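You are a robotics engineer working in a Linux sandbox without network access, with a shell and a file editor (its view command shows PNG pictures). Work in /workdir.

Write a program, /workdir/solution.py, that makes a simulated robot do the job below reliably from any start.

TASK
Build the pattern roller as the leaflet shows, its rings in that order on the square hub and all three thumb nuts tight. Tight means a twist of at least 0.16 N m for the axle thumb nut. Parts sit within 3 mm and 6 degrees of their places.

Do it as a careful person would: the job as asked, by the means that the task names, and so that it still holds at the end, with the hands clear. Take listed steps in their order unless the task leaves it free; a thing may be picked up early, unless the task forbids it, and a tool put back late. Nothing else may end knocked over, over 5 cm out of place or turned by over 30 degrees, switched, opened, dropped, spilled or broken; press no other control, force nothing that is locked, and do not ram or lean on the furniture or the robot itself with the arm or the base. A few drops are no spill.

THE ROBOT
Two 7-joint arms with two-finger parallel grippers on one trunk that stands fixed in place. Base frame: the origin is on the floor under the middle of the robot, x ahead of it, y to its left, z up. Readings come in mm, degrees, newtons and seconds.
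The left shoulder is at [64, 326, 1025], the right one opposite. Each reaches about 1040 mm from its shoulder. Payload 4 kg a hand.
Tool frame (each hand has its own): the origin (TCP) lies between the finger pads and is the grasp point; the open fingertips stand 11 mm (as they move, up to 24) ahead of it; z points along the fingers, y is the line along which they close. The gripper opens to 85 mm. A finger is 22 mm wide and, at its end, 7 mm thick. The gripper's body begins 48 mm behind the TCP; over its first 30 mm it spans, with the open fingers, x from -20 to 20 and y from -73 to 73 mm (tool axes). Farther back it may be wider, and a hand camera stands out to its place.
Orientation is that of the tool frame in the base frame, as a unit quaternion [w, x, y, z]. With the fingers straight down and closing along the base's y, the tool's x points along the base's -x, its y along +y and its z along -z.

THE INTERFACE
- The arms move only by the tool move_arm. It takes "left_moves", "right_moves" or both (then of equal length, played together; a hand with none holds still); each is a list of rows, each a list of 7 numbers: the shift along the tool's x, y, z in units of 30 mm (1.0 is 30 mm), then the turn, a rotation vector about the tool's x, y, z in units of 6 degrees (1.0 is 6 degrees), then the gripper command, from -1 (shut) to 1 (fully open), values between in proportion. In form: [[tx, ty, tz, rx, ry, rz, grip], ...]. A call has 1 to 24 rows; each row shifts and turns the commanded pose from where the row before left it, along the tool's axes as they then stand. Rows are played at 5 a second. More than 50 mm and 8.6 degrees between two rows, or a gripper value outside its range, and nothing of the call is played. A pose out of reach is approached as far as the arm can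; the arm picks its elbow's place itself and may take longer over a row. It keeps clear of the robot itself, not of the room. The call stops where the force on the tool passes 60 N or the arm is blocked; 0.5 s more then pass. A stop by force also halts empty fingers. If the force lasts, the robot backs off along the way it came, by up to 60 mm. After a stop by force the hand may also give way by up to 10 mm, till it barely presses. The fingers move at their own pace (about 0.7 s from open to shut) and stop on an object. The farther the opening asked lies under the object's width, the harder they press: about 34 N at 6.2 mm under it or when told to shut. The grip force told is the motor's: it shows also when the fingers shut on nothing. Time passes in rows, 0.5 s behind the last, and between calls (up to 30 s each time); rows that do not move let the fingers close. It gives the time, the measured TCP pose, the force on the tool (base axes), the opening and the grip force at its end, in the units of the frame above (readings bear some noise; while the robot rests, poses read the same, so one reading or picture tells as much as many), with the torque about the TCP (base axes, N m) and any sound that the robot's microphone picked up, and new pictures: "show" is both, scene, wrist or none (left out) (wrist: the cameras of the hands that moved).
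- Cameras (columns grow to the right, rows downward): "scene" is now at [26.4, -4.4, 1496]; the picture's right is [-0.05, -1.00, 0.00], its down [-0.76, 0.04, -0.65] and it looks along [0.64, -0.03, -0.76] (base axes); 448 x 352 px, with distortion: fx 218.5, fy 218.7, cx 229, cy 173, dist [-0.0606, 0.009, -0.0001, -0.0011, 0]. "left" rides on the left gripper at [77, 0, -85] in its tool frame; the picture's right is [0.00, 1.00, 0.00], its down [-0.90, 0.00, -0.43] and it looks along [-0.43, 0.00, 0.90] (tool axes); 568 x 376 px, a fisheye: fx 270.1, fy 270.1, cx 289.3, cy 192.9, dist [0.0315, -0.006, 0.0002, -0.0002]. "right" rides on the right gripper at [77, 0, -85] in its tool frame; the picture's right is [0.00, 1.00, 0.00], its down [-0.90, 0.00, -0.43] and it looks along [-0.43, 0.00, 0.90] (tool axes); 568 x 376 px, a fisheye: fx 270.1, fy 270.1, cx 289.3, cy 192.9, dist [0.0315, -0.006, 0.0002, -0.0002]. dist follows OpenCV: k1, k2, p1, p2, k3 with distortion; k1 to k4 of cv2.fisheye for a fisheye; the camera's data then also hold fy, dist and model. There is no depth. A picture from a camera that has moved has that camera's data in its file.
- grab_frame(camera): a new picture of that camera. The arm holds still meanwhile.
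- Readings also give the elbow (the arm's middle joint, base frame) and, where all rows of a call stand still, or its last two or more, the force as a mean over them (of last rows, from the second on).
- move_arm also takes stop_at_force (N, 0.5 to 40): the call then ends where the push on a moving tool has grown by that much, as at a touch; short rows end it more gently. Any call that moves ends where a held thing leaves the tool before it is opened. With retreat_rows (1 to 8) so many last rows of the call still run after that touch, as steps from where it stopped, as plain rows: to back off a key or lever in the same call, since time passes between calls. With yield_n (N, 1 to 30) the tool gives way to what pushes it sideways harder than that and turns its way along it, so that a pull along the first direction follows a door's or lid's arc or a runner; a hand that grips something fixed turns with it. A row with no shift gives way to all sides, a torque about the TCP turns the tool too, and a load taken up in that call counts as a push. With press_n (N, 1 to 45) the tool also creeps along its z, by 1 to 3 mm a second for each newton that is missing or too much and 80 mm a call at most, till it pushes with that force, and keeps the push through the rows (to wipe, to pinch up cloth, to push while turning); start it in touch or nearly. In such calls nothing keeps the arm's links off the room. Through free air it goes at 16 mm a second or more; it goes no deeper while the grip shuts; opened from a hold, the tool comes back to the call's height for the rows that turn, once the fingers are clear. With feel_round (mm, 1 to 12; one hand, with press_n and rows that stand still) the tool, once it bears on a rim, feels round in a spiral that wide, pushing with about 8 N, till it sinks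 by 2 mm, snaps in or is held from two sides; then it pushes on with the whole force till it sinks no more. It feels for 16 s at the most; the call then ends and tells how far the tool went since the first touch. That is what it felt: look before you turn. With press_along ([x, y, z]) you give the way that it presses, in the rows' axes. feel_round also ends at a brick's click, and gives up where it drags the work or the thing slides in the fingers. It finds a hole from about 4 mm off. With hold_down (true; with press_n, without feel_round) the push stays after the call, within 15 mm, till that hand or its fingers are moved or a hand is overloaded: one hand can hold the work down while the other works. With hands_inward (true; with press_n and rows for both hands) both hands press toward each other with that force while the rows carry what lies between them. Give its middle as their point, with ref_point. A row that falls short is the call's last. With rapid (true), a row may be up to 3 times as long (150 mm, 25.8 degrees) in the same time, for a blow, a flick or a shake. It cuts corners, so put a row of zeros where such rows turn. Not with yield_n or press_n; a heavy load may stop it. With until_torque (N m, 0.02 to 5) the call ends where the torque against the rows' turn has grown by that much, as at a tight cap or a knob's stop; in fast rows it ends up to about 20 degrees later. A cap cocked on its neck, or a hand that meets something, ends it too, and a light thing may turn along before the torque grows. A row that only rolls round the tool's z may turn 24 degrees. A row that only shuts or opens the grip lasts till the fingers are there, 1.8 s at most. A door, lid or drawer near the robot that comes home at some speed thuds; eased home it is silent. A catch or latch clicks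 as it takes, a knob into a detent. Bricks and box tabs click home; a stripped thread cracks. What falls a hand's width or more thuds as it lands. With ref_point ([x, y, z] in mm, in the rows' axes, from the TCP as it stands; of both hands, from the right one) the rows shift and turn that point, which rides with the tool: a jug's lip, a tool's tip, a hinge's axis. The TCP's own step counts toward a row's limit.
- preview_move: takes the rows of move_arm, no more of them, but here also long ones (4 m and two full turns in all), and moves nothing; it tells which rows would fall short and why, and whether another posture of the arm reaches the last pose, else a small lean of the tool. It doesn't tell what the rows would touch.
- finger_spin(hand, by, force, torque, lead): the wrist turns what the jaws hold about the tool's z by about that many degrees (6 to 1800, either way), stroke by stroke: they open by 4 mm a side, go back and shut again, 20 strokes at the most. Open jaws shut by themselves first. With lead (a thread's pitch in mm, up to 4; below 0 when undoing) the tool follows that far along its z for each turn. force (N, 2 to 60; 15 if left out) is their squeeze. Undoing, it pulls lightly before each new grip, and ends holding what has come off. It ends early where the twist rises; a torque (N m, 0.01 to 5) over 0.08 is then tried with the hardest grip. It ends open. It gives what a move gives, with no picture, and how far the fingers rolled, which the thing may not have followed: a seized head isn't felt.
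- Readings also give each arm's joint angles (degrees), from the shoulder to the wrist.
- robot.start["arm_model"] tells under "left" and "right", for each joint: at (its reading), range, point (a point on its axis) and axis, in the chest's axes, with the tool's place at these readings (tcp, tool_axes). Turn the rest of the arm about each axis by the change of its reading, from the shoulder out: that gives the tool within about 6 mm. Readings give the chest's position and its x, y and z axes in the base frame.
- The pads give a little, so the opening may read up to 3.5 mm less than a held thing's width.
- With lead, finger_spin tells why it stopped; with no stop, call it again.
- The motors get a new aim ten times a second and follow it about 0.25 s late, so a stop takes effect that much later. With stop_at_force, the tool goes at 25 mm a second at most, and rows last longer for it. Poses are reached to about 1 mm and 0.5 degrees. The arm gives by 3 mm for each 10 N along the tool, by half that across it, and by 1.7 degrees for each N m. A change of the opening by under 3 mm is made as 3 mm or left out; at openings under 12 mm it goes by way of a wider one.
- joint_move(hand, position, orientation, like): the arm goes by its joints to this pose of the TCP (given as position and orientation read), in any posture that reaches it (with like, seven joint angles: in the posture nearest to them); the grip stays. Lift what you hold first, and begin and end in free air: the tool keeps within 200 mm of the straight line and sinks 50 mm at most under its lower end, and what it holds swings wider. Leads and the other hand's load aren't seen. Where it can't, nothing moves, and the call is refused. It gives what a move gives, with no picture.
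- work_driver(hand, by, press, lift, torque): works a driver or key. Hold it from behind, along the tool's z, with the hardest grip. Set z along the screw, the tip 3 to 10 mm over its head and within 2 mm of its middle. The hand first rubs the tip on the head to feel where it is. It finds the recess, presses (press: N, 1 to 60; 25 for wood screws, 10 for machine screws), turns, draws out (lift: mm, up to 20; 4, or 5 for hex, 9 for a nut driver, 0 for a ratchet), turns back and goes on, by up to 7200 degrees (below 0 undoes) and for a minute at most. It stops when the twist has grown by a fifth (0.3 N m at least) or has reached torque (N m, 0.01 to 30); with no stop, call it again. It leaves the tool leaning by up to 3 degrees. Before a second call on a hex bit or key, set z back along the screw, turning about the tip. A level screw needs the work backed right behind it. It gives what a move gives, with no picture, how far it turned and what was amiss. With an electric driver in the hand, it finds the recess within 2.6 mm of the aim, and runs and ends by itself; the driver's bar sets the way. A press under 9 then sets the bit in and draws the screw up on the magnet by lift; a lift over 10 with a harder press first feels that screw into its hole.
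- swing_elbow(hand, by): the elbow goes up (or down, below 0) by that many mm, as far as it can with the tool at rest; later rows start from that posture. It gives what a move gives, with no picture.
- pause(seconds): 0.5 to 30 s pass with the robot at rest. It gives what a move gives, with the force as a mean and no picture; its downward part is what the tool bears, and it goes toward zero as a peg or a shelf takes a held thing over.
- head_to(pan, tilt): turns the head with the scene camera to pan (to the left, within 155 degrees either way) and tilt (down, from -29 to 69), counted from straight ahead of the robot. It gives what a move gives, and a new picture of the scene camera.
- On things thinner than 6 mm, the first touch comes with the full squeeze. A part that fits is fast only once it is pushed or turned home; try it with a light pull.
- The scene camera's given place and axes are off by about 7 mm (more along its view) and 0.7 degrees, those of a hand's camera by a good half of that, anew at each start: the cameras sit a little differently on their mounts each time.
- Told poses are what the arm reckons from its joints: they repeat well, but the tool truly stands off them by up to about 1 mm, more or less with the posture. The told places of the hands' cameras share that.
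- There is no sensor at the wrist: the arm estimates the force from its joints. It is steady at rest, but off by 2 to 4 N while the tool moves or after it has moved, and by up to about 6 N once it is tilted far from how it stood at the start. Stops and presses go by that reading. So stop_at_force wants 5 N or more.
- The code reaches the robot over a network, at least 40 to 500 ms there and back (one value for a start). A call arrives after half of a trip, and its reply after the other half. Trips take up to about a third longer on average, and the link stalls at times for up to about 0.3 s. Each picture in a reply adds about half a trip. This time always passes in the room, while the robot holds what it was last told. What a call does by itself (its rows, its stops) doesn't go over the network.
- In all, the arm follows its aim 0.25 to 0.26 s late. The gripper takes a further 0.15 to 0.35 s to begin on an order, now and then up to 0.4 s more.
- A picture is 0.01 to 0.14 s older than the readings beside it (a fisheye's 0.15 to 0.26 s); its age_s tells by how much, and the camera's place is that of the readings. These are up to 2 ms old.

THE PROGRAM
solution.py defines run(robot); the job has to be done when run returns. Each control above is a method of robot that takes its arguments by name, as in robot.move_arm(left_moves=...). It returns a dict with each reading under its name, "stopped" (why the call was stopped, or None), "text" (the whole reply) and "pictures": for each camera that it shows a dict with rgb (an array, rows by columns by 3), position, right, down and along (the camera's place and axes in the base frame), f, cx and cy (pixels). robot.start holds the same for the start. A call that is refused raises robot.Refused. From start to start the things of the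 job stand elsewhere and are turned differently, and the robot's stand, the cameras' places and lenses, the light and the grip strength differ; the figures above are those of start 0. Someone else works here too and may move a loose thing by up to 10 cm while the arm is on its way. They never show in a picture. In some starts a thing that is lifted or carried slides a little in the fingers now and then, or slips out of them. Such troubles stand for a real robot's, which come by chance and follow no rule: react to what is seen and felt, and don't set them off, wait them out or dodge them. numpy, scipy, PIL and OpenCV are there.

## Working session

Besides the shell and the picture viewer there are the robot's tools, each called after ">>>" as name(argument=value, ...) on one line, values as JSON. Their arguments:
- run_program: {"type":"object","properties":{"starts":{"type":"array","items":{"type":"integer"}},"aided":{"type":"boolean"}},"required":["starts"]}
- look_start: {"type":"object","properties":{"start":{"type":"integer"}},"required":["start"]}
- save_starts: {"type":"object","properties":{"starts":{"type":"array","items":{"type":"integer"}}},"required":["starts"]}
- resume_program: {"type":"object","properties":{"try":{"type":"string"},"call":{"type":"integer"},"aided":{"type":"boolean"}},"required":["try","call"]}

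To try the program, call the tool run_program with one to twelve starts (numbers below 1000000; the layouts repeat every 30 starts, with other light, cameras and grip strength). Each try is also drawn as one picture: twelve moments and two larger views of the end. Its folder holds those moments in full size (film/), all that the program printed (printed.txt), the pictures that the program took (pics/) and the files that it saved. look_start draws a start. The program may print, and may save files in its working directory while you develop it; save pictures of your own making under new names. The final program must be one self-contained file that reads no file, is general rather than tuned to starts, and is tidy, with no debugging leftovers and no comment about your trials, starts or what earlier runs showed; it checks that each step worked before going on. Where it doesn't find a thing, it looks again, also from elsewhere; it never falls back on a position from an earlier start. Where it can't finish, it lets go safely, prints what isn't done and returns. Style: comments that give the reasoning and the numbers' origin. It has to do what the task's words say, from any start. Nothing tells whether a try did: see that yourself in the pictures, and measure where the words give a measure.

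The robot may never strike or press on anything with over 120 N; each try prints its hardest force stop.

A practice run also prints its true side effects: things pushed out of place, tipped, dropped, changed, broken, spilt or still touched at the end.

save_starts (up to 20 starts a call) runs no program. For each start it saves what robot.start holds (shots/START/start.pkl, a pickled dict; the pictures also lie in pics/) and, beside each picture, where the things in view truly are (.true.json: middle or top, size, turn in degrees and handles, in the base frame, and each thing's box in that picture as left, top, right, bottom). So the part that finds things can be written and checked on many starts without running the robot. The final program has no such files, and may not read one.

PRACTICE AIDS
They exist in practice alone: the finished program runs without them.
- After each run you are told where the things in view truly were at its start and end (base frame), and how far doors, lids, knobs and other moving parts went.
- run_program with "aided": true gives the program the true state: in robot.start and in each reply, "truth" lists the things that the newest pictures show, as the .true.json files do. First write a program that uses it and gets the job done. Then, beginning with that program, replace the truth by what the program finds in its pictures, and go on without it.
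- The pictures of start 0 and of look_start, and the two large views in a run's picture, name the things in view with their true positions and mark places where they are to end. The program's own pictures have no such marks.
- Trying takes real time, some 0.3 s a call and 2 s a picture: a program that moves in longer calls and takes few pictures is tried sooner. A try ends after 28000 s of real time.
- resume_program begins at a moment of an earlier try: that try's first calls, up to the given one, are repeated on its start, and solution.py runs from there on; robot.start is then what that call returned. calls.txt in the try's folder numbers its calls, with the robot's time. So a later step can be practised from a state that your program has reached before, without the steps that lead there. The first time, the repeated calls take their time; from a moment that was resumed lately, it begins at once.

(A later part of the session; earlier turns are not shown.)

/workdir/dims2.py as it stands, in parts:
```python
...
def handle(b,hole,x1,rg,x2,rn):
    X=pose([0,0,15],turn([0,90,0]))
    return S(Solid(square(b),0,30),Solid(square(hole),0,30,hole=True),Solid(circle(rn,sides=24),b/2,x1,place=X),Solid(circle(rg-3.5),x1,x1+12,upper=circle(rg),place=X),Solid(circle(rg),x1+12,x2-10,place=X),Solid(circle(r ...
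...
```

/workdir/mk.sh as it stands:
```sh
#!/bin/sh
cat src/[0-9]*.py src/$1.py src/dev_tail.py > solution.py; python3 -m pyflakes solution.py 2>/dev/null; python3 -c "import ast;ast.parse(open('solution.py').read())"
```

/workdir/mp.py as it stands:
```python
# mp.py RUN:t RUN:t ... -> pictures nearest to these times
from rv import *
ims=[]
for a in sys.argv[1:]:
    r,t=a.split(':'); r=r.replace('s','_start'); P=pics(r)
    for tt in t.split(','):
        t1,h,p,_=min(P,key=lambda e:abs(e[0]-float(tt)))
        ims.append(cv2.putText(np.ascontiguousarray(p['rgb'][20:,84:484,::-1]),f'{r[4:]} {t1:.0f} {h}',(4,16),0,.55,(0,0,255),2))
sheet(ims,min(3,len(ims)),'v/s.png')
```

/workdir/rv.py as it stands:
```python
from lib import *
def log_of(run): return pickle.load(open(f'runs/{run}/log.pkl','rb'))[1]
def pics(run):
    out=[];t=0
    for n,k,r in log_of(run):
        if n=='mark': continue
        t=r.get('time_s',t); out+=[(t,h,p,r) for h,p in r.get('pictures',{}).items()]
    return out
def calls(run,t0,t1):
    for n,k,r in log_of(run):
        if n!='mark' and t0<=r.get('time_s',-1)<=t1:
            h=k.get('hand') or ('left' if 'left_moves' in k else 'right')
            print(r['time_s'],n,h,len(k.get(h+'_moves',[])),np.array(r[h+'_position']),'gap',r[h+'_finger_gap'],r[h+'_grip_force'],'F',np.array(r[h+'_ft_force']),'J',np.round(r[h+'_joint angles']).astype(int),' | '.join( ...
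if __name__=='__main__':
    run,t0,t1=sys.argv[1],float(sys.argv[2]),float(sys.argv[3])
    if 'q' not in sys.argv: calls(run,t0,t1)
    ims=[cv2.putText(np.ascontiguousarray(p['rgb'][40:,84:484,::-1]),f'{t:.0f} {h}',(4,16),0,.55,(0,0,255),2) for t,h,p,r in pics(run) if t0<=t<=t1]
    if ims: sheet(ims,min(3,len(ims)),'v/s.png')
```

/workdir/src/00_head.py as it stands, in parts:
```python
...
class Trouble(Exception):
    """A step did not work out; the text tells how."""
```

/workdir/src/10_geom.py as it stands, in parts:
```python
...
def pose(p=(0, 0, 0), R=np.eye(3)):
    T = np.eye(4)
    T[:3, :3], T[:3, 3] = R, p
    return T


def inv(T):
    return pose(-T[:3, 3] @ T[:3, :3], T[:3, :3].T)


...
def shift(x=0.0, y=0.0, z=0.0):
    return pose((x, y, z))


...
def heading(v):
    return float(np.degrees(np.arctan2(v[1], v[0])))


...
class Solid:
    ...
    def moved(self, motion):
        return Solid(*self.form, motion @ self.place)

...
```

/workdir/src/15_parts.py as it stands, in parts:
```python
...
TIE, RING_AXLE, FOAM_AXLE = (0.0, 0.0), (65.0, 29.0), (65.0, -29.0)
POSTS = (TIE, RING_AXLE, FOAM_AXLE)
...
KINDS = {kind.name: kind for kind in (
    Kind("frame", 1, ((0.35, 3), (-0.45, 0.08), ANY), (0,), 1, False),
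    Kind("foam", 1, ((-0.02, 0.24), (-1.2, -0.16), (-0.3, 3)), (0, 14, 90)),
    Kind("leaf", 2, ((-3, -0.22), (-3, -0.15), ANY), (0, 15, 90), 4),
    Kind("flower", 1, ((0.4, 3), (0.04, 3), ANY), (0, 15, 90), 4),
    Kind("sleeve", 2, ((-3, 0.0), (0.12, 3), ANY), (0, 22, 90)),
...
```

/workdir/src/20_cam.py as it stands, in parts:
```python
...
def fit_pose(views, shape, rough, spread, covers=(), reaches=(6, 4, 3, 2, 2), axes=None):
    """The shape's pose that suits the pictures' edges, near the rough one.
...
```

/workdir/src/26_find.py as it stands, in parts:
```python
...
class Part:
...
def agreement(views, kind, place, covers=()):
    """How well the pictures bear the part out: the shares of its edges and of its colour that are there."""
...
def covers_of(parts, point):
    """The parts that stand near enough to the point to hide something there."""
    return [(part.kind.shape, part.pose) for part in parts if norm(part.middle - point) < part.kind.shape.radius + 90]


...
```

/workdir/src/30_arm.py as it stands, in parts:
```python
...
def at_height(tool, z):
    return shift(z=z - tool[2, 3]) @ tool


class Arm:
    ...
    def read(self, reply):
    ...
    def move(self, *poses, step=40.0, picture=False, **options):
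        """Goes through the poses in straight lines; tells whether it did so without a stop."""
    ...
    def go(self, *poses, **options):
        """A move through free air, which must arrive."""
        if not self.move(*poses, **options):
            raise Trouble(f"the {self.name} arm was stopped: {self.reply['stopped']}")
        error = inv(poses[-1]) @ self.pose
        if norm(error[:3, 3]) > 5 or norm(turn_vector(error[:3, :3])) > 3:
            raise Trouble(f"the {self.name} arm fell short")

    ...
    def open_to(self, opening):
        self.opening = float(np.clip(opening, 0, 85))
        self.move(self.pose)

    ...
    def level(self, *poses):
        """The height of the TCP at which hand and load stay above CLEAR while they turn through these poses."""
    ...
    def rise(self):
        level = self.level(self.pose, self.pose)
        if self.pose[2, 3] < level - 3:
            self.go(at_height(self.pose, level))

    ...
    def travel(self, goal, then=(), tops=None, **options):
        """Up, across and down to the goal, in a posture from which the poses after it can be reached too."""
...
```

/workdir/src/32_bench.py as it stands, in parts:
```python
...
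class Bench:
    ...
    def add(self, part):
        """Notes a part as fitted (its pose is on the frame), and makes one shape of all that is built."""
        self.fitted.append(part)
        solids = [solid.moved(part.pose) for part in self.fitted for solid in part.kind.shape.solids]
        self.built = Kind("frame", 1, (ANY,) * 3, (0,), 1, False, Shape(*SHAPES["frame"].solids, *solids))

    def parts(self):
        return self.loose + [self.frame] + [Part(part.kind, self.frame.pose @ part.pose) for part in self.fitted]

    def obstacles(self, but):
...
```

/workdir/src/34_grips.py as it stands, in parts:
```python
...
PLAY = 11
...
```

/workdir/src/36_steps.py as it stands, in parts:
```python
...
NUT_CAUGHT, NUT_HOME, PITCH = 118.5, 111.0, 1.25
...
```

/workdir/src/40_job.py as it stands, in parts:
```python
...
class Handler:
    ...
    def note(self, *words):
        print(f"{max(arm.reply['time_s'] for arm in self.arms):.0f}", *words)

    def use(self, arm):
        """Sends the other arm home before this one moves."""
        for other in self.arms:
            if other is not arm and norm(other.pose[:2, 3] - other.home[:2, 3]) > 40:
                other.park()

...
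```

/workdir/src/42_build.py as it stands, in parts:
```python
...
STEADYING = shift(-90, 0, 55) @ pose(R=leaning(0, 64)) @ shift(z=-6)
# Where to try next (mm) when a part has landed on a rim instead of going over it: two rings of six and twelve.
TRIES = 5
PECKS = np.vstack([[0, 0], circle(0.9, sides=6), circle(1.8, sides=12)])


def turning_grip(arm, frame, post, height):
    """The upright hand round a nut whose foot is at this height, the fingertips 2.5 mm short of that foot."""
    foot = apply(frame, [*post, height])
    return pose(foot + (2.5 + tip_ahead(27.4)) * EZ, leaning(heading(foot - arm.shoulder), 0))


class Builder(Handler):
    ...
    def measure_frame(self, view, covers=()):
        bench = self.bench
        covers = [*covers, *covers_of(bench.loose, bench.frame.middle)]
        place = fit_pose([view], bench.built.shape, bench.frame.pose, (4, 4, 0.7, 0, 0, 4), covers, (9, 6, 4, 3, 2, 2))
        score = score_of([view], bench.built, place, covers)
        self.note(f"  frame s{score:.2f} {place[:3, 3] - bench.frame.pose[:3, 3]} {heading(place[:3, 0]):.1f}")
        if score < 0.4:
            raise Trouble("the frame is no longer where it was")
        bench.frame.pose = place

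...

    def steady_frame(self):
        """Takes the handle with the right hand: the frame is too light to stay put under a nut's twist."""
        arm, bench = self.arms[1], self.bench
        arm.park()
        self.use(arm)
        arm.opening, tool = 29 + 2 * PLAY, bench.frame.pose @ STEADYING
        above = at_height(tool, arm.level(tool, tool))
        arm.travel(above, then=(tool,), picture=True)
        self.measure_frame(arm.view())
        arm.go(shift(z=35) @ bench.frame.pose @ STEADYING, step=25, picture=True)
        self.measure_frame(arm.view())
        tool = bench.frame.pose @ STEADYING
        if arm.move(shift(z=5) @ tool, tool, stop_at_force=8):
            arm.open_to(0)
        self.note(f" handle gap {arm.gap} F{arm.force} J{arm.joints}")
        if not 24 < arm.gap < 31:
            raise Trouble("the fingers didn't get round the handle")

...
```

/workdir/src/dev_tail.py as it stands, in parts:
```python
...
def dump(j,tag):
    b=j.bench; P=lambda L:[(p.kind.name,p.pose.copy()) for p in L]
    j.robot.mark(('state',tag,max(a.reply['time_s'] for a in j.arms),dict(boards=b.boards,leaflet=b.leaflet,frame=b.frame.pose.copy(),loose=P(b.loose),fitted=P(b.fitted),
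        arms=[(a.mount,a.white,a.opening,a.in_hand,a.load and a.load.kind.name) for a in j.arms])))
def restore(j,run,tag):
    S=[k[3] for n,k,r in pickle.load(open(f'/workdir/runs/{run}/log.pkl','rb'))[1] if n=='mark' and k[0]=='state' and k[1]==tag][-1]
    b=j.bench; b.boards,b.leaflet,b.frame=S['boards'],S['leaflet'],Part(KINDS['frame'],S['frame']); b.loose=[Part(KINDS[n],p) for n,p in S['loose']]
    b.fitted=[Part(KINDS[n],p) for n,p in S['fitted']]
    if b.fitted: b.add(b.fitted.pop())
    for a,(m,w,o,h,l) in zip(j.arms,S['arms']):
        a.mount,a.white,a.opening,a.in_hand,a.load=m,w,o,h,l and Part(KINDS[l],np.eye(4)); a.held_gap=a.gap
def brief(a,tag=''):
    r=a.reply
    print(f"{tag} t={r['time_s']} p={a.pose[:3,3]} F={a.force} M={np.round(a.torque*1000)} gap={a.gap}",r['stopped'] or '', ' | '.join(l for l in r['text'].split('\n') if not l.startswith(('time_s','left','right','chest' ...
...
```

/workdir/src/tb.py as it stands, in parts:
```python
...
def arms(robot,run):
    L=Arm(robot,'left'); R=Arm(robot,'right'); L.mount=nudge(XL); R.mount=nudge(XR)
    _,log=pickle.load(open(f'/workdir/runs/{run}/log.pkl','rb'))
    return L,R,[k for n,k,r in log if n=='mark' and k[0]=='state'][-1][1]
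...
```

>>> resume_program(try="021_start14", call=390)

```text
start 14: the program ran to its end; ended at 1381 s after 29 calls; force stops 0; side effects: pr handle is still touched; picture: runs/022_start14/film.png
truly, at the start (base frame, mm): pattern roller frame middle [559.0, 56.0, 803.0], turned -171.0 degrees; square hub middle [731.0, 418.0, 798.0], turned 158.0 degrees; leaf ring middle [505.0, 441.0, 759.0], turned -149.0 degrees; ring spacer middle [676.0, 323.0, 752.0], turned -5.0 degrees; flower ring middle [789.0, 297.0, 761.0], turned -54.0 degrees; ring spacer middle [613.0, 253.0, 752.0], turned 163.0 degrees; leaf ring middle [598.0, 385.0, 760.0], turned 44.0 degrees; flanged bush middle [711.0, 225.0, 754.0], turned -29.0 degrees; foam feed sleeve middle [788.0, 485.0, 790.0], turned 172.0 degrees; flanged bush middle [549.0, 289.0, 760.0], turned -92.0 degrees; tie sleeve middle [639.0, -185.0, 765.0], turned -31.0 degrees; tie sleeve middle [595.0, -240.0, 765.0], turned 174.0 degrees; roller handle middle [782.0, -244.0, 763.0], turned -144.0 degrees; top plate middle [734.0, -122.0, 759.0], turned -83.0 degrees; axle thumb nut middle [701.0, -292.0, 755.0], turned 141.0 degrees; axle thumb nut middle [541.0, -323.0, 752.0], turned -52.0 degrees
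truly, at the end (base frame, mm): pattern roller frame middle [611.0, 57.0, 803.0], turned -30.0 degrees; square hub middle [601.0, 99.0, 795.0], turned 150.0 degrees; leaf ring middle [601.0, 99.0, 829.0], turned -120.0 degrees; ring spacer middle [601.0, 99.0, 777.0], turned -30.0 degrees; flower ring middle [601.0, 99.0, 795.0], turned -120.0 degrees; ring spacer middle [602.0, 99.0, 813.0], turned 149.0 degrees; leaf ring middle [601.0, 99.0, 761.0], turned -30.0 degrees; foam feed sleeve middle [652.0, 71.0, 795.0], turned 157.0 degrees; flanged bush middle [653.0, 71.0, 834.0], turned -8.0 degrees; tie sleeve middle [595.0, 29.0, 763.0], turned 35.0 degrees; tie sleeve middle [595.0, 29.0, 827.0], turned -131.0 degrees; roller handle middle [570.0, -17.0, 794.0], turned -28.0 degrees; top plate middle [611.0, 58.0, 848.0], turned -30.0 degrees; axle thumb nut middle [602.0, 100.0, 860.0], turned -9.0 degrees; axle thumb nut middle [595.0, 29.0, 860.0], turned -54.0 degrees; axle thumb nut middle [652.0, 71.0, 858.0], turned 30.0 degrees
910   frame s0.69 [-1.8 -0.5 -0.2] 61.8
910   nut s0.69 h118.8
down t=912.3 p=[648.7  71.7 884.6] F=[0.2 0.7 2. ] M=[130.  50. 100.] gap=38.7  
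spin z-2.4 R F[-1.9  3.5  0.5] J164.9 t=975.3 p=[651.2  72.  882.6] F=[ 0.4 -1.1  0.5] M=[ 260.  100. -150.] gap=41.6  fingers rolled: 900.0 | strokes: 6
975   frame s0.58 [ 2.8  0.4 -0. ] 61.5
975   nut s0.74 h115.7
spin z-5.5 R F[-1.7  3.7  0.6] J155.5 t=1048.4 p=[651.2  71.5 879.5] F=[ 0.5 -0.7  0.2] M=[440. -30. -30.] gap=41.6  fingers rolled: 890.0 | strokes: 6
1048   frame s0.58 [ 0.3  0.3 -0.4] 61.3
1048   nut s0.64 h112.7
spin z-7.0 R F[-2.8  4.4  1.4] J-4.7 t=1098.2 p=[651.5  70.  878. ] F=[ 1.2  0.4 -0.2] M=[ 160.  240. -300.] gap=42.2 the twist at the wrist rose to the torque asked for fingers rolled: 361.0 | strokes: 5
1098   frame s0.61 [-2.8  0.3  0.8] 58.7
1098   nut s0.39 h112.0
a nut isn't seen on its post
spin z-6.8 R F[-2.1  3.8  2.5] J-2.8 t=1111.7 p=[651.2  68.7 878.2] F=[0.9 1.2 2.1] M=[-250.  -40.  -70.] gap=41.6 the twist at the wrist rose to the torque asked for fingers rolled: 1.0 | strokes: 2
1112   frame s0.60 [ 0.1 -0.4  0.2] 58.7
1112   nut s0.48 h111.5
1116   frame s0.59 [-0.5 -0.1 -1. ] 58.8
1116   nut s0.68 h118.8
down t=1118.0 p=[601.7  99.6 884.4] F=[ 2.1 -0.9  2.5] M=[440. 170. -30.] gap=38.4  
spin z-3.0 R F[-2.1  3.3  1.9] J158.2 t=1182.2 p=[601.8  99.4 881.6] F=[1.7 0.  1.2] M=[ 130.  130. -100.] gap=41.3  fingers rolled: 900.0 | strokes: 6
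1182   frame s0.59 [ 2.1 -0.7  0. ] 60.4
1182   nut s0.67 h116.7
spin z-6.0 R F[-1.9  3.6  1.9] J158.5 t=1243.0 p=[601.3 100.1 878.6] F=[2.9 1.6 0.3] M=[-110.  350.  -70.] gap=41.3  fingers rolled: 720.0 | strokes: 5
1243   frame s0.59 [0.1 0.3 0.4] 60.6
1243   nut s0.68 h114.0
1252   frame s0.61 [-1.4  0.1  0.1] 61.0
1252   nut s0.67 h119.9
down t=1253.7 p=[593.3  28.6 885.8] F=[ 1.8 -0.5  1.5] M=[340. 190. -40.] gap=38.1  
spin z-3.5 R F[-2.2  3.2  1.6] J160.9 t=1318.3 p=[594.5  28.9 882.6] F=[1.6 0.1 0.8] M=[290.  80. -10.] gap=41.9  fingers rolled: 900.0 | strokes: 6
1318   frame s0.59 [ 1.5 -0.6 -0.1] 60.7
1318   nut s0.74 h115.3
spin z-7.0 R F[-1.8  3.6  1.4] J160.8 t=1379.0 p=[594.   28.9 879.1] F=[1.4 0.  0.7] M=[ 60. 290.  60.] gap=41.6  fingers rolled: 720.0 | strokes: 5
1379   frame s0.58 [ 0.1 -0.1 -0. ] 60.9
1379   nut s0.68 h112.5
```

```bash
cd /workdir
python3 - <<'E'
s=open('src/42_build.py').read()
i=s.index('    def steady_frame(self):')
s=s[:i]+'''    def hold_handle(self):
        """Takes the handle with the right hand. Closing on it also sets it square, within its play on the post."""
        arm, bench = self.arms[1], self.bench
        self.use(arm)
        arm.opening, tool = 29 + 3 * PLAY, bench.frame.pose @ STEADYING
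        arm.travel(at_height(tool, arm.level(tool, tool)), then=(tool,), picture=True)
        self.measure_frame(arm.view())
        arm.go(shift(z=35) @ bench.frame.pose @ STEADYING, step=25, picture=True)
        self.measure_frame(arm.view())
        tool = bench.frame.pose @ STEADYING
        if arm.move(shift(z=5) @ tool, tool, stop_at_force=8):
            arm.open_to(0)
        self.note(f" handle gap {arm.gap} F{arm.force} J{arm.joints}")
        if not 24 < arm.gap < 31:
            raise Trouble("the fingers didn't get round the handle")

    def free_handle(self):
        arm = self.arms[1]
        arm.open_to(29 + 3 * PLAY)
        arm.rise()

    def misfit(self, view, part, covers):
        """Score, height (mm) and turn (degrees) by which a fitted part is off its place on the frame."""
        place, turns = self.bench.frame.pose @ part.pose, part.kind.fold > 0
        fits = [fit_pose([view], part.kind.shape, shift(z=z) @ place, (0.4, 0.4, 4, 0, 0, 3 * turns), covers, axes=place)
                for z in (0, 4, 8)]
        scores = [agreement([view], part.kind, fitted, covers)[0] for fitted in fits]
        change = fits[np.argmax(scores)] @ inv(place)
        self.note(f"  misfit {part.kind.name} s{max(scores):.2f} dz {change[2, 3]:.1f} yaw {heading(change[:3, 0]):.1f}")
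        return max(scores), change[2, 3], heading(change[:3, 0])

    def tighten(self, post):
        """Runs a nut down with the left hand, until it is seen on the plate and has twice withstood the twist."""
        arm, bench, nut = self.arms[0], self.bench, Part(KINDS["nut"], shift(*post, NUT_HOME))
        withstood = 0
        # A call makes two to three of the six turns.
        for _ in range(9):
            arm.opening, tool = 27.4 + PLAY, turning_grip(arm, bench.frame.pose, post, NUT_CAUGHT)
            arm.travel(shift(z=25) @ tool, then=(tool,), picture=True)
            view = arm.view()
            self.measure_frame(view)
            score, high, _ = self.misfit(view, nut, covers_of([bench.frame], bench.frame.middle))
            if score < 0.4:
                raise Trouble("a nut isn't seen on its post")
            if withstood >= 2 and high < 2:
                return
            tool = turning_grip(arm, bench.frame.pose, post, NUT_HOME + max(high, 0))
            arm.move(shift(z=16) @ tool, shift(z=5) @ tool, tool, stop_at_force=8)
            arm.read(self.robot.finger_spin(hand=arm.name, by=1800, lead=PITCH, torque=TWIST))
            brief(arm, f"spin z{arm.pose[2, 3] - tool[2, 3]:.1f} R F{np.array(arm.reply['right_ft_force'])}")
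            withstood = withstood + 1 if "torque asked" in (arm.reply["stopped"] or "") else 0
        raise Trouble("a nut doesn't get tight")
'''
s=s.replace('TRIES = 5\n','').replace('# Where to try next','TRIES = 5\nTWIST = 0.25\n# Where to try next')
open('src/42_build.py','w').write(s)
s=open('src/32_bench.py').read()
s=s.replace('''        solids = [solid.moved(part.pose) for part in self.fitted for solid in part.kind.shape.solids]
''','''        # The handle has play on its post, and the nuts move down theirs: these can't serve to find the frame.
        solids = [solid.moved(part.pose) for part in self.fitted for solid in part.kind.shape.solids
                  if part.kind.name not in ("handle", "nut")]
''')
open('src/32_bench.py','w').write(s)
s=open('src/42_build.py').read()
s=s.replace('''        covers = [*covers, *covers_of(bench.loose, bench.frame.middle)]
''','''        covers = [*covers, *covers_of(bench.loose + bench.placed("handle", "nut"), bench.frame.middle)]
''')
open('src/42_build.py','w').write(s)
s=open('src/32_bench.py').read()
s=s.replace('''    def parts(self):
        return self.loose + [self.frame] + [Part(part.kind, self.frame.pose @ part.pose) for part in self.fitted]
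''','''    def placed(self, *names):
        """The fitted parts of these kinds, at their poses in the room."""
        return [Part(part.kind, self.frame.pose @ part.pose) for part in self.fitted if part.kind.name in names]

    def parts(self):
        return self.loose + [self.frame] + self.placed(*KINDS)
''')
open('src/32_bench.py','w').write(s)
E
cat > src/tr.py <<'E'
TAIL=90
def main(robot):
    j=Builder(robot); restore(j,'021_start14','held'); j.arms[1].opening=0
    arm,b=j.arms[0],j.bench
    def hl():
        v=arm.view(); j.measure_frame(v); j.misfit(v,b.fitted[10],[(b.built.shape,b.frame.pose)])
    for post in POSTS[::-1]: j.tighten(post)
    dump(j,'tight'); j.free_handle(); hl(); j.hold_handle(); j.free_handle(); arm=j.arms[1]; arm.move(arm.pose,picture=True); hl()
    j.hold_handle(); arm=j.arms[0]
    tool=turning_grip(arm,b.frame.pose,FOAM_AXLE,NUT_HOME); arm.opening=38.4
    arm.travel(shift(z=35)@tool,picture=True); j.measure_frame(arm.view()); tool=turning_grip(arm,b.frame.pose,FOAM_AXLE,NUT_HOME)
    arm.move(shift(z=16) @ tool, shift(z=5) @ tool, tool, stop_at_force=8)
    for tq in (.16,.25,.32,.4,.5,.6,.8):
        arm.read(robot.finger_spin(hand='left',by=90,lead=PITCH,torque=tq)); brief(arm,f"tq {tq} R F{np.array(arm.reply['right_ft_force'])}")
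    arm.opening=38.4; arm.rise()
E
./mk.sh tr
```

```text
(no output)
```

>>> resume_program(try="021_start14", call=390)

```text
start 14: the program ran to its end; ended at 1735 s after 124 calls; force stops 0; side effects: pr handle is still touched; picture: runs/023_start14/film.png
truly, at the start (base frame, mm): pattern roller frame middle [559.0, 56.0, 803.0], turned -171.0 degrees; square hub middle [731.0, 418.0, 798.0], turned 158.0 degrees; leaf ring middle [505.0, 441.0, 759.0], turned -149.0 degrees; ring spacer middle [676.0, 323.0, 752.0], turned -5.0 degrees; flower ring middle [789.0, 297.0, 761.0], turned -54.0 degrees; ring spacer middle [613.0, 253.0, 752.0], turned 163.0 degrees; leaf ring middle [598.0, 385.0, 760.0], turned 44.0 degrees; flanged bush middle [711.0, 225.0, 754.0], turned -29.0 degrees; foam feed sleeve middle [788.0, 485.0, 790.0], turned 172.0 degrees; flanged bush middle [549.0, 289.0, 760.0], turned -92.0 degrees; tie sleeve middle [639.0, -185.0, 765.0], turned -31.0 degrees; tie sleeve middle [595.0, -240.0, 765.0], turned 174.0 degrees; roller handle middle [782.0, -244.0, 763.0], turned -144.0 degrees; top plate middle [734.0, -122.0, 759.0], turned -83.0 degrees; axle thumb nut middle [701.0, -292.0, 755.0], turned 141.0 degrees; axle thumb nut middle [541.0, -323.0, 752.0], turned -52.0 degrees
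truly, at the end (base frame, mm): pattern roller frame middle [610.0, 57.0, 803.0], turned -29.0 degrees; square hub middle [601.0, 99.0, 795.0], turned 150.0 degrees; leaf ring middle [600.0, 99.0, 829.0], turned -120.0 degrees; ring spacer middle [601.0, 99.0, 777.0], turned -30.0 degrees; flower ring middle [601.0, 99.0, 795.0], turned -120.0 degrees; ring spacer middle [601.0, 99.0, 813.0], turned 149.0 degrees; leaf ring middle [601.0, 100.0, 761.0], turned -30.0 degrees; foam feed sleeve middle [651.0, 72.0, 795.0], turned 157.0 degrees; flanged bush middle [651.0, 72.0, 834.0], turned -8.0 degrees; tie sleeve middle [594.0, 28.0, 763.0], turned 37.0 degrees; tie sleeve middle [595.0, 29.0, 828.0], turned -138.0 degrees; roller handle middle [568.0, -17.0, 794.0], turned -30.0 degrees; top plate middle [611.0, 57.0, 848.0], turned -30.0 degrees; axle thumb nut middle [600.0, 100.0, 858.0], turned 169.0 degrees; axle thumb nut middle [595.0, 29.0, 858.0], turned 124.0 degrees; axle thumb nut middle [651.0, 72.0, 858.0], turned 32.0 degrees
7 878. ] F=[ 1.   0.5 -0.6] M=[200. 130. -70.] gap=41.6  fingers rolled: 900.0 | strokes: 6
1560   frame s0.74 [-0.1 -0.6 -0. ] 60.1
1560   misfit nut s0.61 dz 1.9 yaw 0.0
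spin z-1.7 R F[-1.4  1.5  0.7] t=1602.4 p=[593.7  28.  877.1] F=[ 2.3 -0.9  0.5] M=[270. 190.  60.] gap=42.2 the twist at the wrist rose to the torque asked for fingers rolled: 361.0 | strokes: 5
1605   frame s0.74 [-0.1 -0.1  0.6] 59.7
1605   misfit nut s0.70 dz -0.1 yaw 0.0
spin z0.4 R F[-0.1  2.6  1.8] t=1619.6 p=[592.5  29.3 877.9] F=[1.4 0.  1.2] M=[160. 140. -80.] gap=42.2 the twist at the wrist rose to the torque asked for fingers rolled: 2.0 | strokes: 2
1622   frame s0.72 [ 0.6 -0.3  0.1] 58.6
1622   misfit nut s0.69 dz -0.5 yaw 0.0
1625   frame s0.72 [ 0.  -0.   0.1] 58.6
1625   misfit handle s0.48 dz 1.1 yaw 0.7
1631   frame s0.73 [ 1.6 -0.2  0.1] 59.0
1633   frame s0.75 [ 0.2  0.3 -0.5] 58.9
1637  handle gap 28.8 F[-0.5  3.6 -1. ] J[-23.4  69.3 -41.1 123.1  38.3 -36.5  36.9]
1641   frame s0.72 [-0.3 -0.4  0.7] 59.0
1641   misfit handle s0.66 dz 0.7 yaw -0.1
1644   frame s0.75 [ 0.1 -0.2 -0.2] 59.0
1646   frame s0.74 [ 0.4  0.2 -0.3] 59.1
1650  handle gap 28.8 F[-0.4  3.9  0.1] J[-23.5  69.5 -41.1 123.1  38.5 -36.8  37. ]
1653   frame s0.77 [-1.6  0.8 -0.7] 58.1
tq 0.16 R F[-0.5  2.9  0.2] t=1667.7 p=[652.6  68.3 876.9] F=[1.3 0.1 0.8] M=[170. 130. -60.] gap=41.6 the twist at the wrist rose to the torque asked for fingers rolled: 2.0 | strokes: 2
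tq 0.25 R F[-0.7  1.1  0.4] t=1679.9 p=[652.7  68.4 876.8] F=[1.9 0.2 0.6] M=[ 210.  260. -200.] gap=41.9 the twist at the wrist rose to the torque asked for fingers rolled: 2.0 | strokes: 2
tq 0.32 R F[-2.   0.4  1.6] t=1693.2 p=[653.   67.9 877.2] F=[0.8 0.7 1. ] M=[ 10. 110. -90.] gap=42.2 the twist at the wrist rose to the torque asked for fingers rolled: 17.0 | strokes: 2
tq 0.4 R F[-2.6  0.4  2.8] t=1705.7 p=[654.7  67.5 877.6] F=[ 1.7 -1.3  1.3] M=[ 350.  -50. -100.] gap=41.6 the twist at the wrist rose to the torque asked for fingers rolled: 1.0 | strokes: 2
tq 0.5 R F[-7.1 -0.4  3.2] t=1715.2 p=[670.9  71.8 879.1] F=[9.5 6.2 2.5] M=[  20.   70. -220.] gap=41.9  fingers rolled: 90.0 | strokes: 2
tq 0.6 R F[-1.8  5.  -0.4] t=1730.8 p=[675.2  74.7 874.9] F=[2.3 1.  2.3] M=[ 150.  200. -220.] gap=0.0 the grip shut on nothing fingers rolled: 21.0 | strokes: 1
tq 0.8 R F[-1.9  4.8 -0.3] t=1733.0 p=[675.3  74.6 874.9] F=[2.5 0.7 2.4] M=[ 190.  220. -220.] gap=0.0 the jaws are shut, and hold nothing fingers rolled: 0.0 | strokes: 0
```

```bash
cd /workdir
for s in 0 2 3 8 9 14 19 26 29; do echo "== $s"; awk '/STEP 8/{p=1} /STEP 9/{p=0} p' runs/021_start$s/notes.txt | grep -v "look\|stock" | cut -c1-150 | head -14; done
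```

```text
== 0
373 STEP 8 foam on the foam axle at 13 mm
373  plan foam left cost 0.1 at [822. 371. 787.] tilt 11 pick az-6/l34 put az-17/l45
392   grip short 0.5 gap 49.6 16.3N F[-1.7  1.2  0. ] stopped in row 1 (left hand): the held thing left the tool; the commanded pose is now the measur
395 TROUBLE the left arm was stopped: stopped in row 2 (left hand): the held thing left the tool; the commanded pose is now the measured one
397 TROUBLE the left arm was stopped: stopped in row 3 (left hand): the held thing left the tool; the commanded pose is now the measured one
442  plan foam left cost 0.1 at [825. 371. 786.] tilt 10 pick az-4/l25 put az-8/l35
474   grip short 0.6 gap 41.5 3.2N F[-1.7 -0.2  0.7] stopped in row 1 (left hand): the held thing left the tool; the commanded pose is now the measure
476 TROUBLE the left arm was stopped: stopped in row 2 (left hand): the held thing left the tool; the commanded pose is now the measured one
480   down [ 0.6  0.1 18.7] F[-2.4  0.9 -0.3] stopped in row 2 (left hand): the force on the tool changed by as much as was asked; the commanded pose 
530  plan foam left cost 0.1 at [826. 370. 786.] tilt 10 pick az8/l25 put az-11/l35
560   grip short 0.6 gap 34.5 13.8N F[-2.7 -0.8  4.8] 
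561 TROUBLE the left arm was stopped: stopped in row 2 (left hand): the held thing left the tool; the commanded pose is now the measured one
566   down [ 0.1 -0.4 -1.5] F[-1.1  1.1 -0.2] 
619  plan foam left cost 0.1 at [829. 369. 786.] tilt 9 pick az-4/l26 put az-6/l35
== 2
392 STEP 8 foam on the foam axle at 13 mm
392  plan foam left cost 1.1 at [859. 388. 790.] tilt 0 pick az-1/l24 put az-14/l24
405   grip short 0.9 gap 41.6 3.2N F[-0.1 -0.2  2.7] 
412   hand s0.40 [-0.1  0.3 -4.1] [0.1 0.5 0. ]
412   frame s0.00 [0. 0. 0.] 60.8
412 TROUBLE the frame is no longer where it was
421   down [-0.2 -0.2 -0.6] F[-0.6  0.1 -0.9] 
466  plan foam left cost 1.6 at [859. 387. 790.] tilt 0 pick az4/l24 put az-10/l24
504   grip short 1.0 gap 41.3 3.3N F[ 0.2 -0.4  3.2] 
511   hand s0.42 [-0.9 -0.3 -1.7] [ 0.   0.4 -0. ]
511   frame s0.00 [0. 0. 0.] 59.9
511 TROUBLE the frame is no longer where it was
520   down [-1.2 -0.5 -1.4] F[0.6 1.  1.6] 
574  plan foam left cost 0.8 at [857. 387. 790.] tilt 0 pick az8/l24 put az-17/l24
== 3
583 STEP 8 foam on the foam axle at 13 mm
583  plan foam left cost 1.7 at [811. 353. 787.] tilt 13 pick az2/l15s9 put az-14/l24
596   grip short 1.0 gap 41.1 4.1N F[0.2 1.8 2. ] 
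602   hand s0.41 [-0.5 -0.2 -4.7] [-0.1 -0.7 -0. ]
602   frame s0.00 [-2.  -1.7  0. ] 58.4
602 TROUBLE the frame is no longer where it was
611   down [-0.1 -0.7 -0.4] F[ 0.5  1.6 -0.3] 
664  plan foam left cost 1.1 at [815. 355. 786.] tilt 12 pick az4/l15s9 put az-20/l24
693   grip short 0.8 gap 41.7 3.6N F[0.7 1.6 1.4] 
700   hand s0.47 [-1.4 -0.1 -4. ] [-0.2 -1.4 -0. ]
700   frame s0.00 [-2.5  0.9  0. ] 59.9
700 TROUBLE the frame is no longer where it was
709   down [-0.1  0.1 -2.2] F[0.  2.1 0. ] 
761  plan foam left cost 0.1 at [820. 351. 786.] tilt 12 pick az2/l24 put az-10/l35
== 8
532 STEP 8 foam on the foam axle at 13 mm
532  plan foam left cost 0.2 at [816. 290. 787.] tilt 13 pick az2/l32 put az-8/l45
548   grip short 0.4 gap 40.8 4.2N F[-1.5  2.   0.8] 
553   hand s0.34 [-1.   0.  -0.5] [ 0.1 -5.5  0. ]
553 TROUBLE the foam sits askew in the fingers
560   down [-0.3  0.5  0.1] F[0.3 1.8 0.2] 
608  plan foam left cost 0.2 at [816. 289. 787.] tilt 14 pick az1/l31 put az-8/l45
646   grip short 0.5 gap 41.1 4.0N F[-0.6  2.1  2.4] 
648 TROUBLE the left arm was stopped: stopped in row 2 (left hand): the held thing left the tool; the commanded pose is now the measured one
652   down [ 1.1  0.1 16.8] F[ 1.7  0.2 -2.8] stopped in row 3 (left hand): the force on the tool changed by as much as was asked; the commanded pose 
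707  plan foam left cost 0.2 at [819. 289. 787.] tilt 12 pick az1/l33 put az-17/l45
740   grip short 1.0 gap 41.1 3.7N F[0.3 0.6 1.4] 
746   hand s0.33 [-1.2 -0.  -0.8] [ 0.  -5.2  0. ]
746 TROUBLE the foam sits askew in the fingers
== 9
404 STEP 8 foam on the foam axle at 13 mm
404  plan foam left cost 0.6 at [748. 352. 790.] tilt 0 pick az4/l12 put az-23/l12
411  plan foam left cost 0.7 at [748. 351. 790.] tilt 0 pick az2/l12 put az-12/l12
421   grip short 0.5 gap 45.6 20.1N F[-1.8 -0.9  5.9] 
423 TROUBLE the left arm was stopped: stopped in row 2 (left hand): the held thing left the tool; the commanded pose is now the measured one
427   down [ 0.2 -0.3 22.8] F[ 1.9 -0.1  1.1] stopped in row 2 (left hand): the force on the tool changed by as much as was asked; the commanded pose 
474  plan foam left cost 0.6 at [747. 353. 790.] tilt 0 pick az2/l12 put az-24/l12
502   grip short 0.6 gap 45.6 21.0N F[1.6 0.2 4.6] 
509   hand s0.32 [ 0.7 -0.3 -4.2] [-0.1  0.9 -0. ]
509 TROUBLE the foam sits askew in the fingers
517   down [ 0.2 -0.5 16.8] F[ 0.8 -0.5  1.4] stopped in row 3 (left hand): the force on the tool changed by as much as was asked; the commanded pose 
568  plan foam left cost 0.6 at [746. 354. 790.] tilt 0 pick az6/l12 put az-22/l12
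589  plan foam left cost 0.6 at [749. 352. 792.] tilt 5 pick az4/l17 put az-22/l12
592  plan foam left cost 0.7 at [749. 353. 790.] tilt 0 pick az-3/l12 put az-12/l12
== 14
471 STEP 8 foam on the foam axle at 13 mm
471  plan foam left cost 1.0 at [786. 485. 790.] tilt 0 pick az10/l24 put az-8/l24
485   grip short 0.7 gap 41.9 3.4N F[1.1 0.7 4.1] 
492   hand s0.41 [-1.3 -0.2 -3.6] [-0.1 -0.5 -0. ]
492   frame s1.00 [-0.5 -0.8  0. ] 61.9
502   lower h20.7/13 off[0. 0.] F[1.6 1.5 2.3] stopped in row 2
502   hand s0.42 [0.2 0.2 0.3] [ 0.1 -0.6  0. ]
507   lower h23.1/13 off[0.9 0. ] F[0.  1.5 2.1] stopped in row 7
511   lower h22.2/13 off[0.5 0.8] F[-2.2  1.1  4. ] stopped in row 8
515   lower h21.9/13 off[-0.4  0.8] F[0.2 1.3 2.5] stopped in row 5
518   lower h20.4/13 off[-0.9  0. ] F[-0.1  0.7  2.8] stopped in row 6
521   lower h19.4/13 off[-0.5 -0.8] F[-0.9  1.1  3.8] stopped in row 7
525   lower h13.4/13 off[ 0.5 -0.8] F[-0.7  1.3  6.5] 
529   frame s0.81 [0.3 0.6 0.1] 61.1
== 19
483 STEP 8 foam on the foam axle at 13 mm
483  plan foam left cost 1.4 at [850. 320. 790.] tilt 0 pick az5/l24 put az-11/l24
495   grip short 0.5 gap 41.3 4.5N F[-0.5 -1.2  3.3] 
501   hand s0.29 [ 0.9  0.1 -6.7] [0.  0.5 0. ]
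501 TROUBLE the foam sits askew in the fingers
510   down [-1.2  0.1 -0.2] F[ 0.  -0.3  3.3] 
568  plan foam left cost 0.8 at [850. 321. 790.] tilt 0 pick az2/l24 put az-17/l24
588   grip short 1.3 gap 41.6 4.7N F[-0.9  0.1  5. ] 
595   hand s0.34 [-0.6 -0.2 -3.8] [-0.1  0.  -0. ]
595 TROUBLE the foam sits askew in the fingers
603   down [ 0.  -0.2 -0.1] F[ 1.1 -1.5  3.5] 
656  plan foam left cost 0.7 at [851. 320. 790.] tilt 0 pick az4/l24 put az-18/l24
676   grip short 1.1 gap 41.6 3.8N F[ 0.6 -0.7  4. ] 
683   hand s0.33 [-0.4 -0.1 -5. ] [-0.   0.1 -0. ]
== 26
568 STEP 8 foam on the foam axle at 13 mm
568  plan foam left cost 1.5 at [803. 403. 787.] tilt 12 pick az7/l13 put az-21/l24
579   grip short 0.7 gap 40.7 4.6N F[0.6 0.7 2.8] 
585   hand s0.44 [ 0.1 -0.1 -3.7] [ 0.  -0.6 -0. ]
585   frame s0.00 [0. 0. 0.] 60.0
585 TROUBLE the frame is no longer where it was
593   down [-0.   0.  -2.5] F[ 0.1 -0.3 -1.8] 
635  plan foam left cost 1.9 at [804. 402. 788.] tilt 11 pick az14/l13 put az-13/l24
676   grip short 0.4 gap 41.6 5.1N F[0.9 1.1 4.1] 
684   hand s0.41 [-0.1  0.1 -2.9] [ 0.  -1.7  0. ]
684   frame s0.92 [-0.5  1.   0. ] 60.0
694   lower h13.7/13 off[0. 0.] F[1.3 1.3 5.5] 
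698   frame s0.81 [ 0.6 -0.4  0.4] 60.3
698   confirm 0.90 dz -1.5 yaw 0.0
== 29
363 STEP 8 foam on the foam axle at 13 mm
363  plan foam left cost 0.3 at [820. 408. 786.] tilt 12 pick az-0/l23 put az-49/l35
388   grip short 0.4 gap 41.2 3.2N F[-0.6 -1.9  0.6] 
394   hand s0.33 [ 1.2 -0.2 -5. ] [ 0.1 -8.7 -0. ]
394 TROUBLE the foam sits askew in the fingers
401   down [ 0.3 -0.7  0. ] F[-0.9 -1.5  1.6] 
443  plan foam left cost 0.2 at [821. 408. 786.] tilt 12 pick az-1/l23 put az-51/l35
476   grip short 0.9 gap 40.8 3.0N F[-1.1 -1.1  4.4] 
482   hand s0.32 [ 0.7 -0.1 -5.1] [ 0.1 -7.4 -0. ]
482 TROUBLE the foam sits askew in the fingers
490   down [ 0.2 -0.9 -0.1] F[-1.2 -2.8  0.7] 
539  plan foam left cost 0.2 at [822. 407. 786.] tilt 11 pick az-2/l24 put az18/l35
569   grip short 1.1 gap 41.2 3.6N F[-1.1 -3.2 -0.2] 
575   hand s0.27 [-0.6 -0.2 -3.7] [ 0.1 -2.7 -0. ]
```

```bash
cd /workdir && rm -f v/s.png && python3 mp.py 021s2:402,412 021s9:418,509 021s0:389,560 && python3 rv.py 021_start0 388 398 | cut -c1-260; python3 rv.py 021_start9 418 428 | cut -c1-260;  python3 mp.py 021s2:402,412 021s9:418,509 021s29:385,394
```

```text
389.8 move_arm left 4 [823.  370.2 826. ] gap 65.2 0.0 F [-1.1 -0.3  0.2] J [-21  58 -27  70  20  24   9] 
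392.0 move_arm left 1 [822.8 370.  826.1] gap 49.6 16.3 F [-1.7  1.2  0. ] J [-21  59 -27  69  20  25   9] stopped in row 1 (left hand): the held thing left the tool; the commanded pose is now the measured one
394.8 move_arm left 2 [823.3 369.8 845.3] gap 39.1 15.0 F [-2.3  1.8  1.3] J [-21  57 -28  68  20  28   9] stopped in row 2 (left hand): the held thing left the tool; the commanded pose is now the measured one
395.6 move_arm left 1 [823.3 369.9 844.3] gap 41.2 3.4 F [-1.6  1.5 -0.6] J [-21  57 -28  68  20  28   9] stopped in row 1 (left hand): the held thing left the tool; the commanded pose is now the measured one
397.4 move_arm left 3 [823.5 370.  852.9] gap 40.0 0.0 F [-3.2  1.4  2.3] J [-21  57 -28  68  19  28   9] stopped in row 3 (left hand): the held thing left the tool; the commanded pose is now the measured one
418.7 move_arm left 4 [747.3 352.4 829.3] gap 65.5 0.0 F [ 0.1 -1.   2.7] J [ -8  55 -13  62  14  52  -8] 
420.8 move_arm left 1 [746.9 351.5 831.6] gap 45.6 20.1 F [-1.8 -0.9  5.9] J [ -8  55 -13  62  14  52  -8] 
423.1 move_arm left 2 [747.8 352.1 846.4] gap 50.7 2.5 F [0.4 0.9 0. ] J [ -8  54 -13  60  13  55  -8] stopped in row 2 (left hand): the held thing left the tool; the commanded pose is now the measured one
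424.5 move_arm left 1 [748.4 352.3 847.5] gap 45.6 20.1 F [0.8 0.4 2.4] J [ -8  54 -13  60  13  55  -8] 
426.2 move_arm left 3 [746.9 351.9 856.9] gap 45.9 21.9 F [ 1.8 -0.3  2.6] J [ -8  53 -13  60  13  56  -8] 
427.4 move_arm left 6 [747.1 351.8 854.4] gap 46.5 23.5 F [ 1.9 -0.1  1.1] J [ -8  54 -13  60  13  56  -8] stopped in row 2 (left hand): the force on the tool changed by as much as was asked; the commanded pose now lies on the row's line, as far along as the t
```

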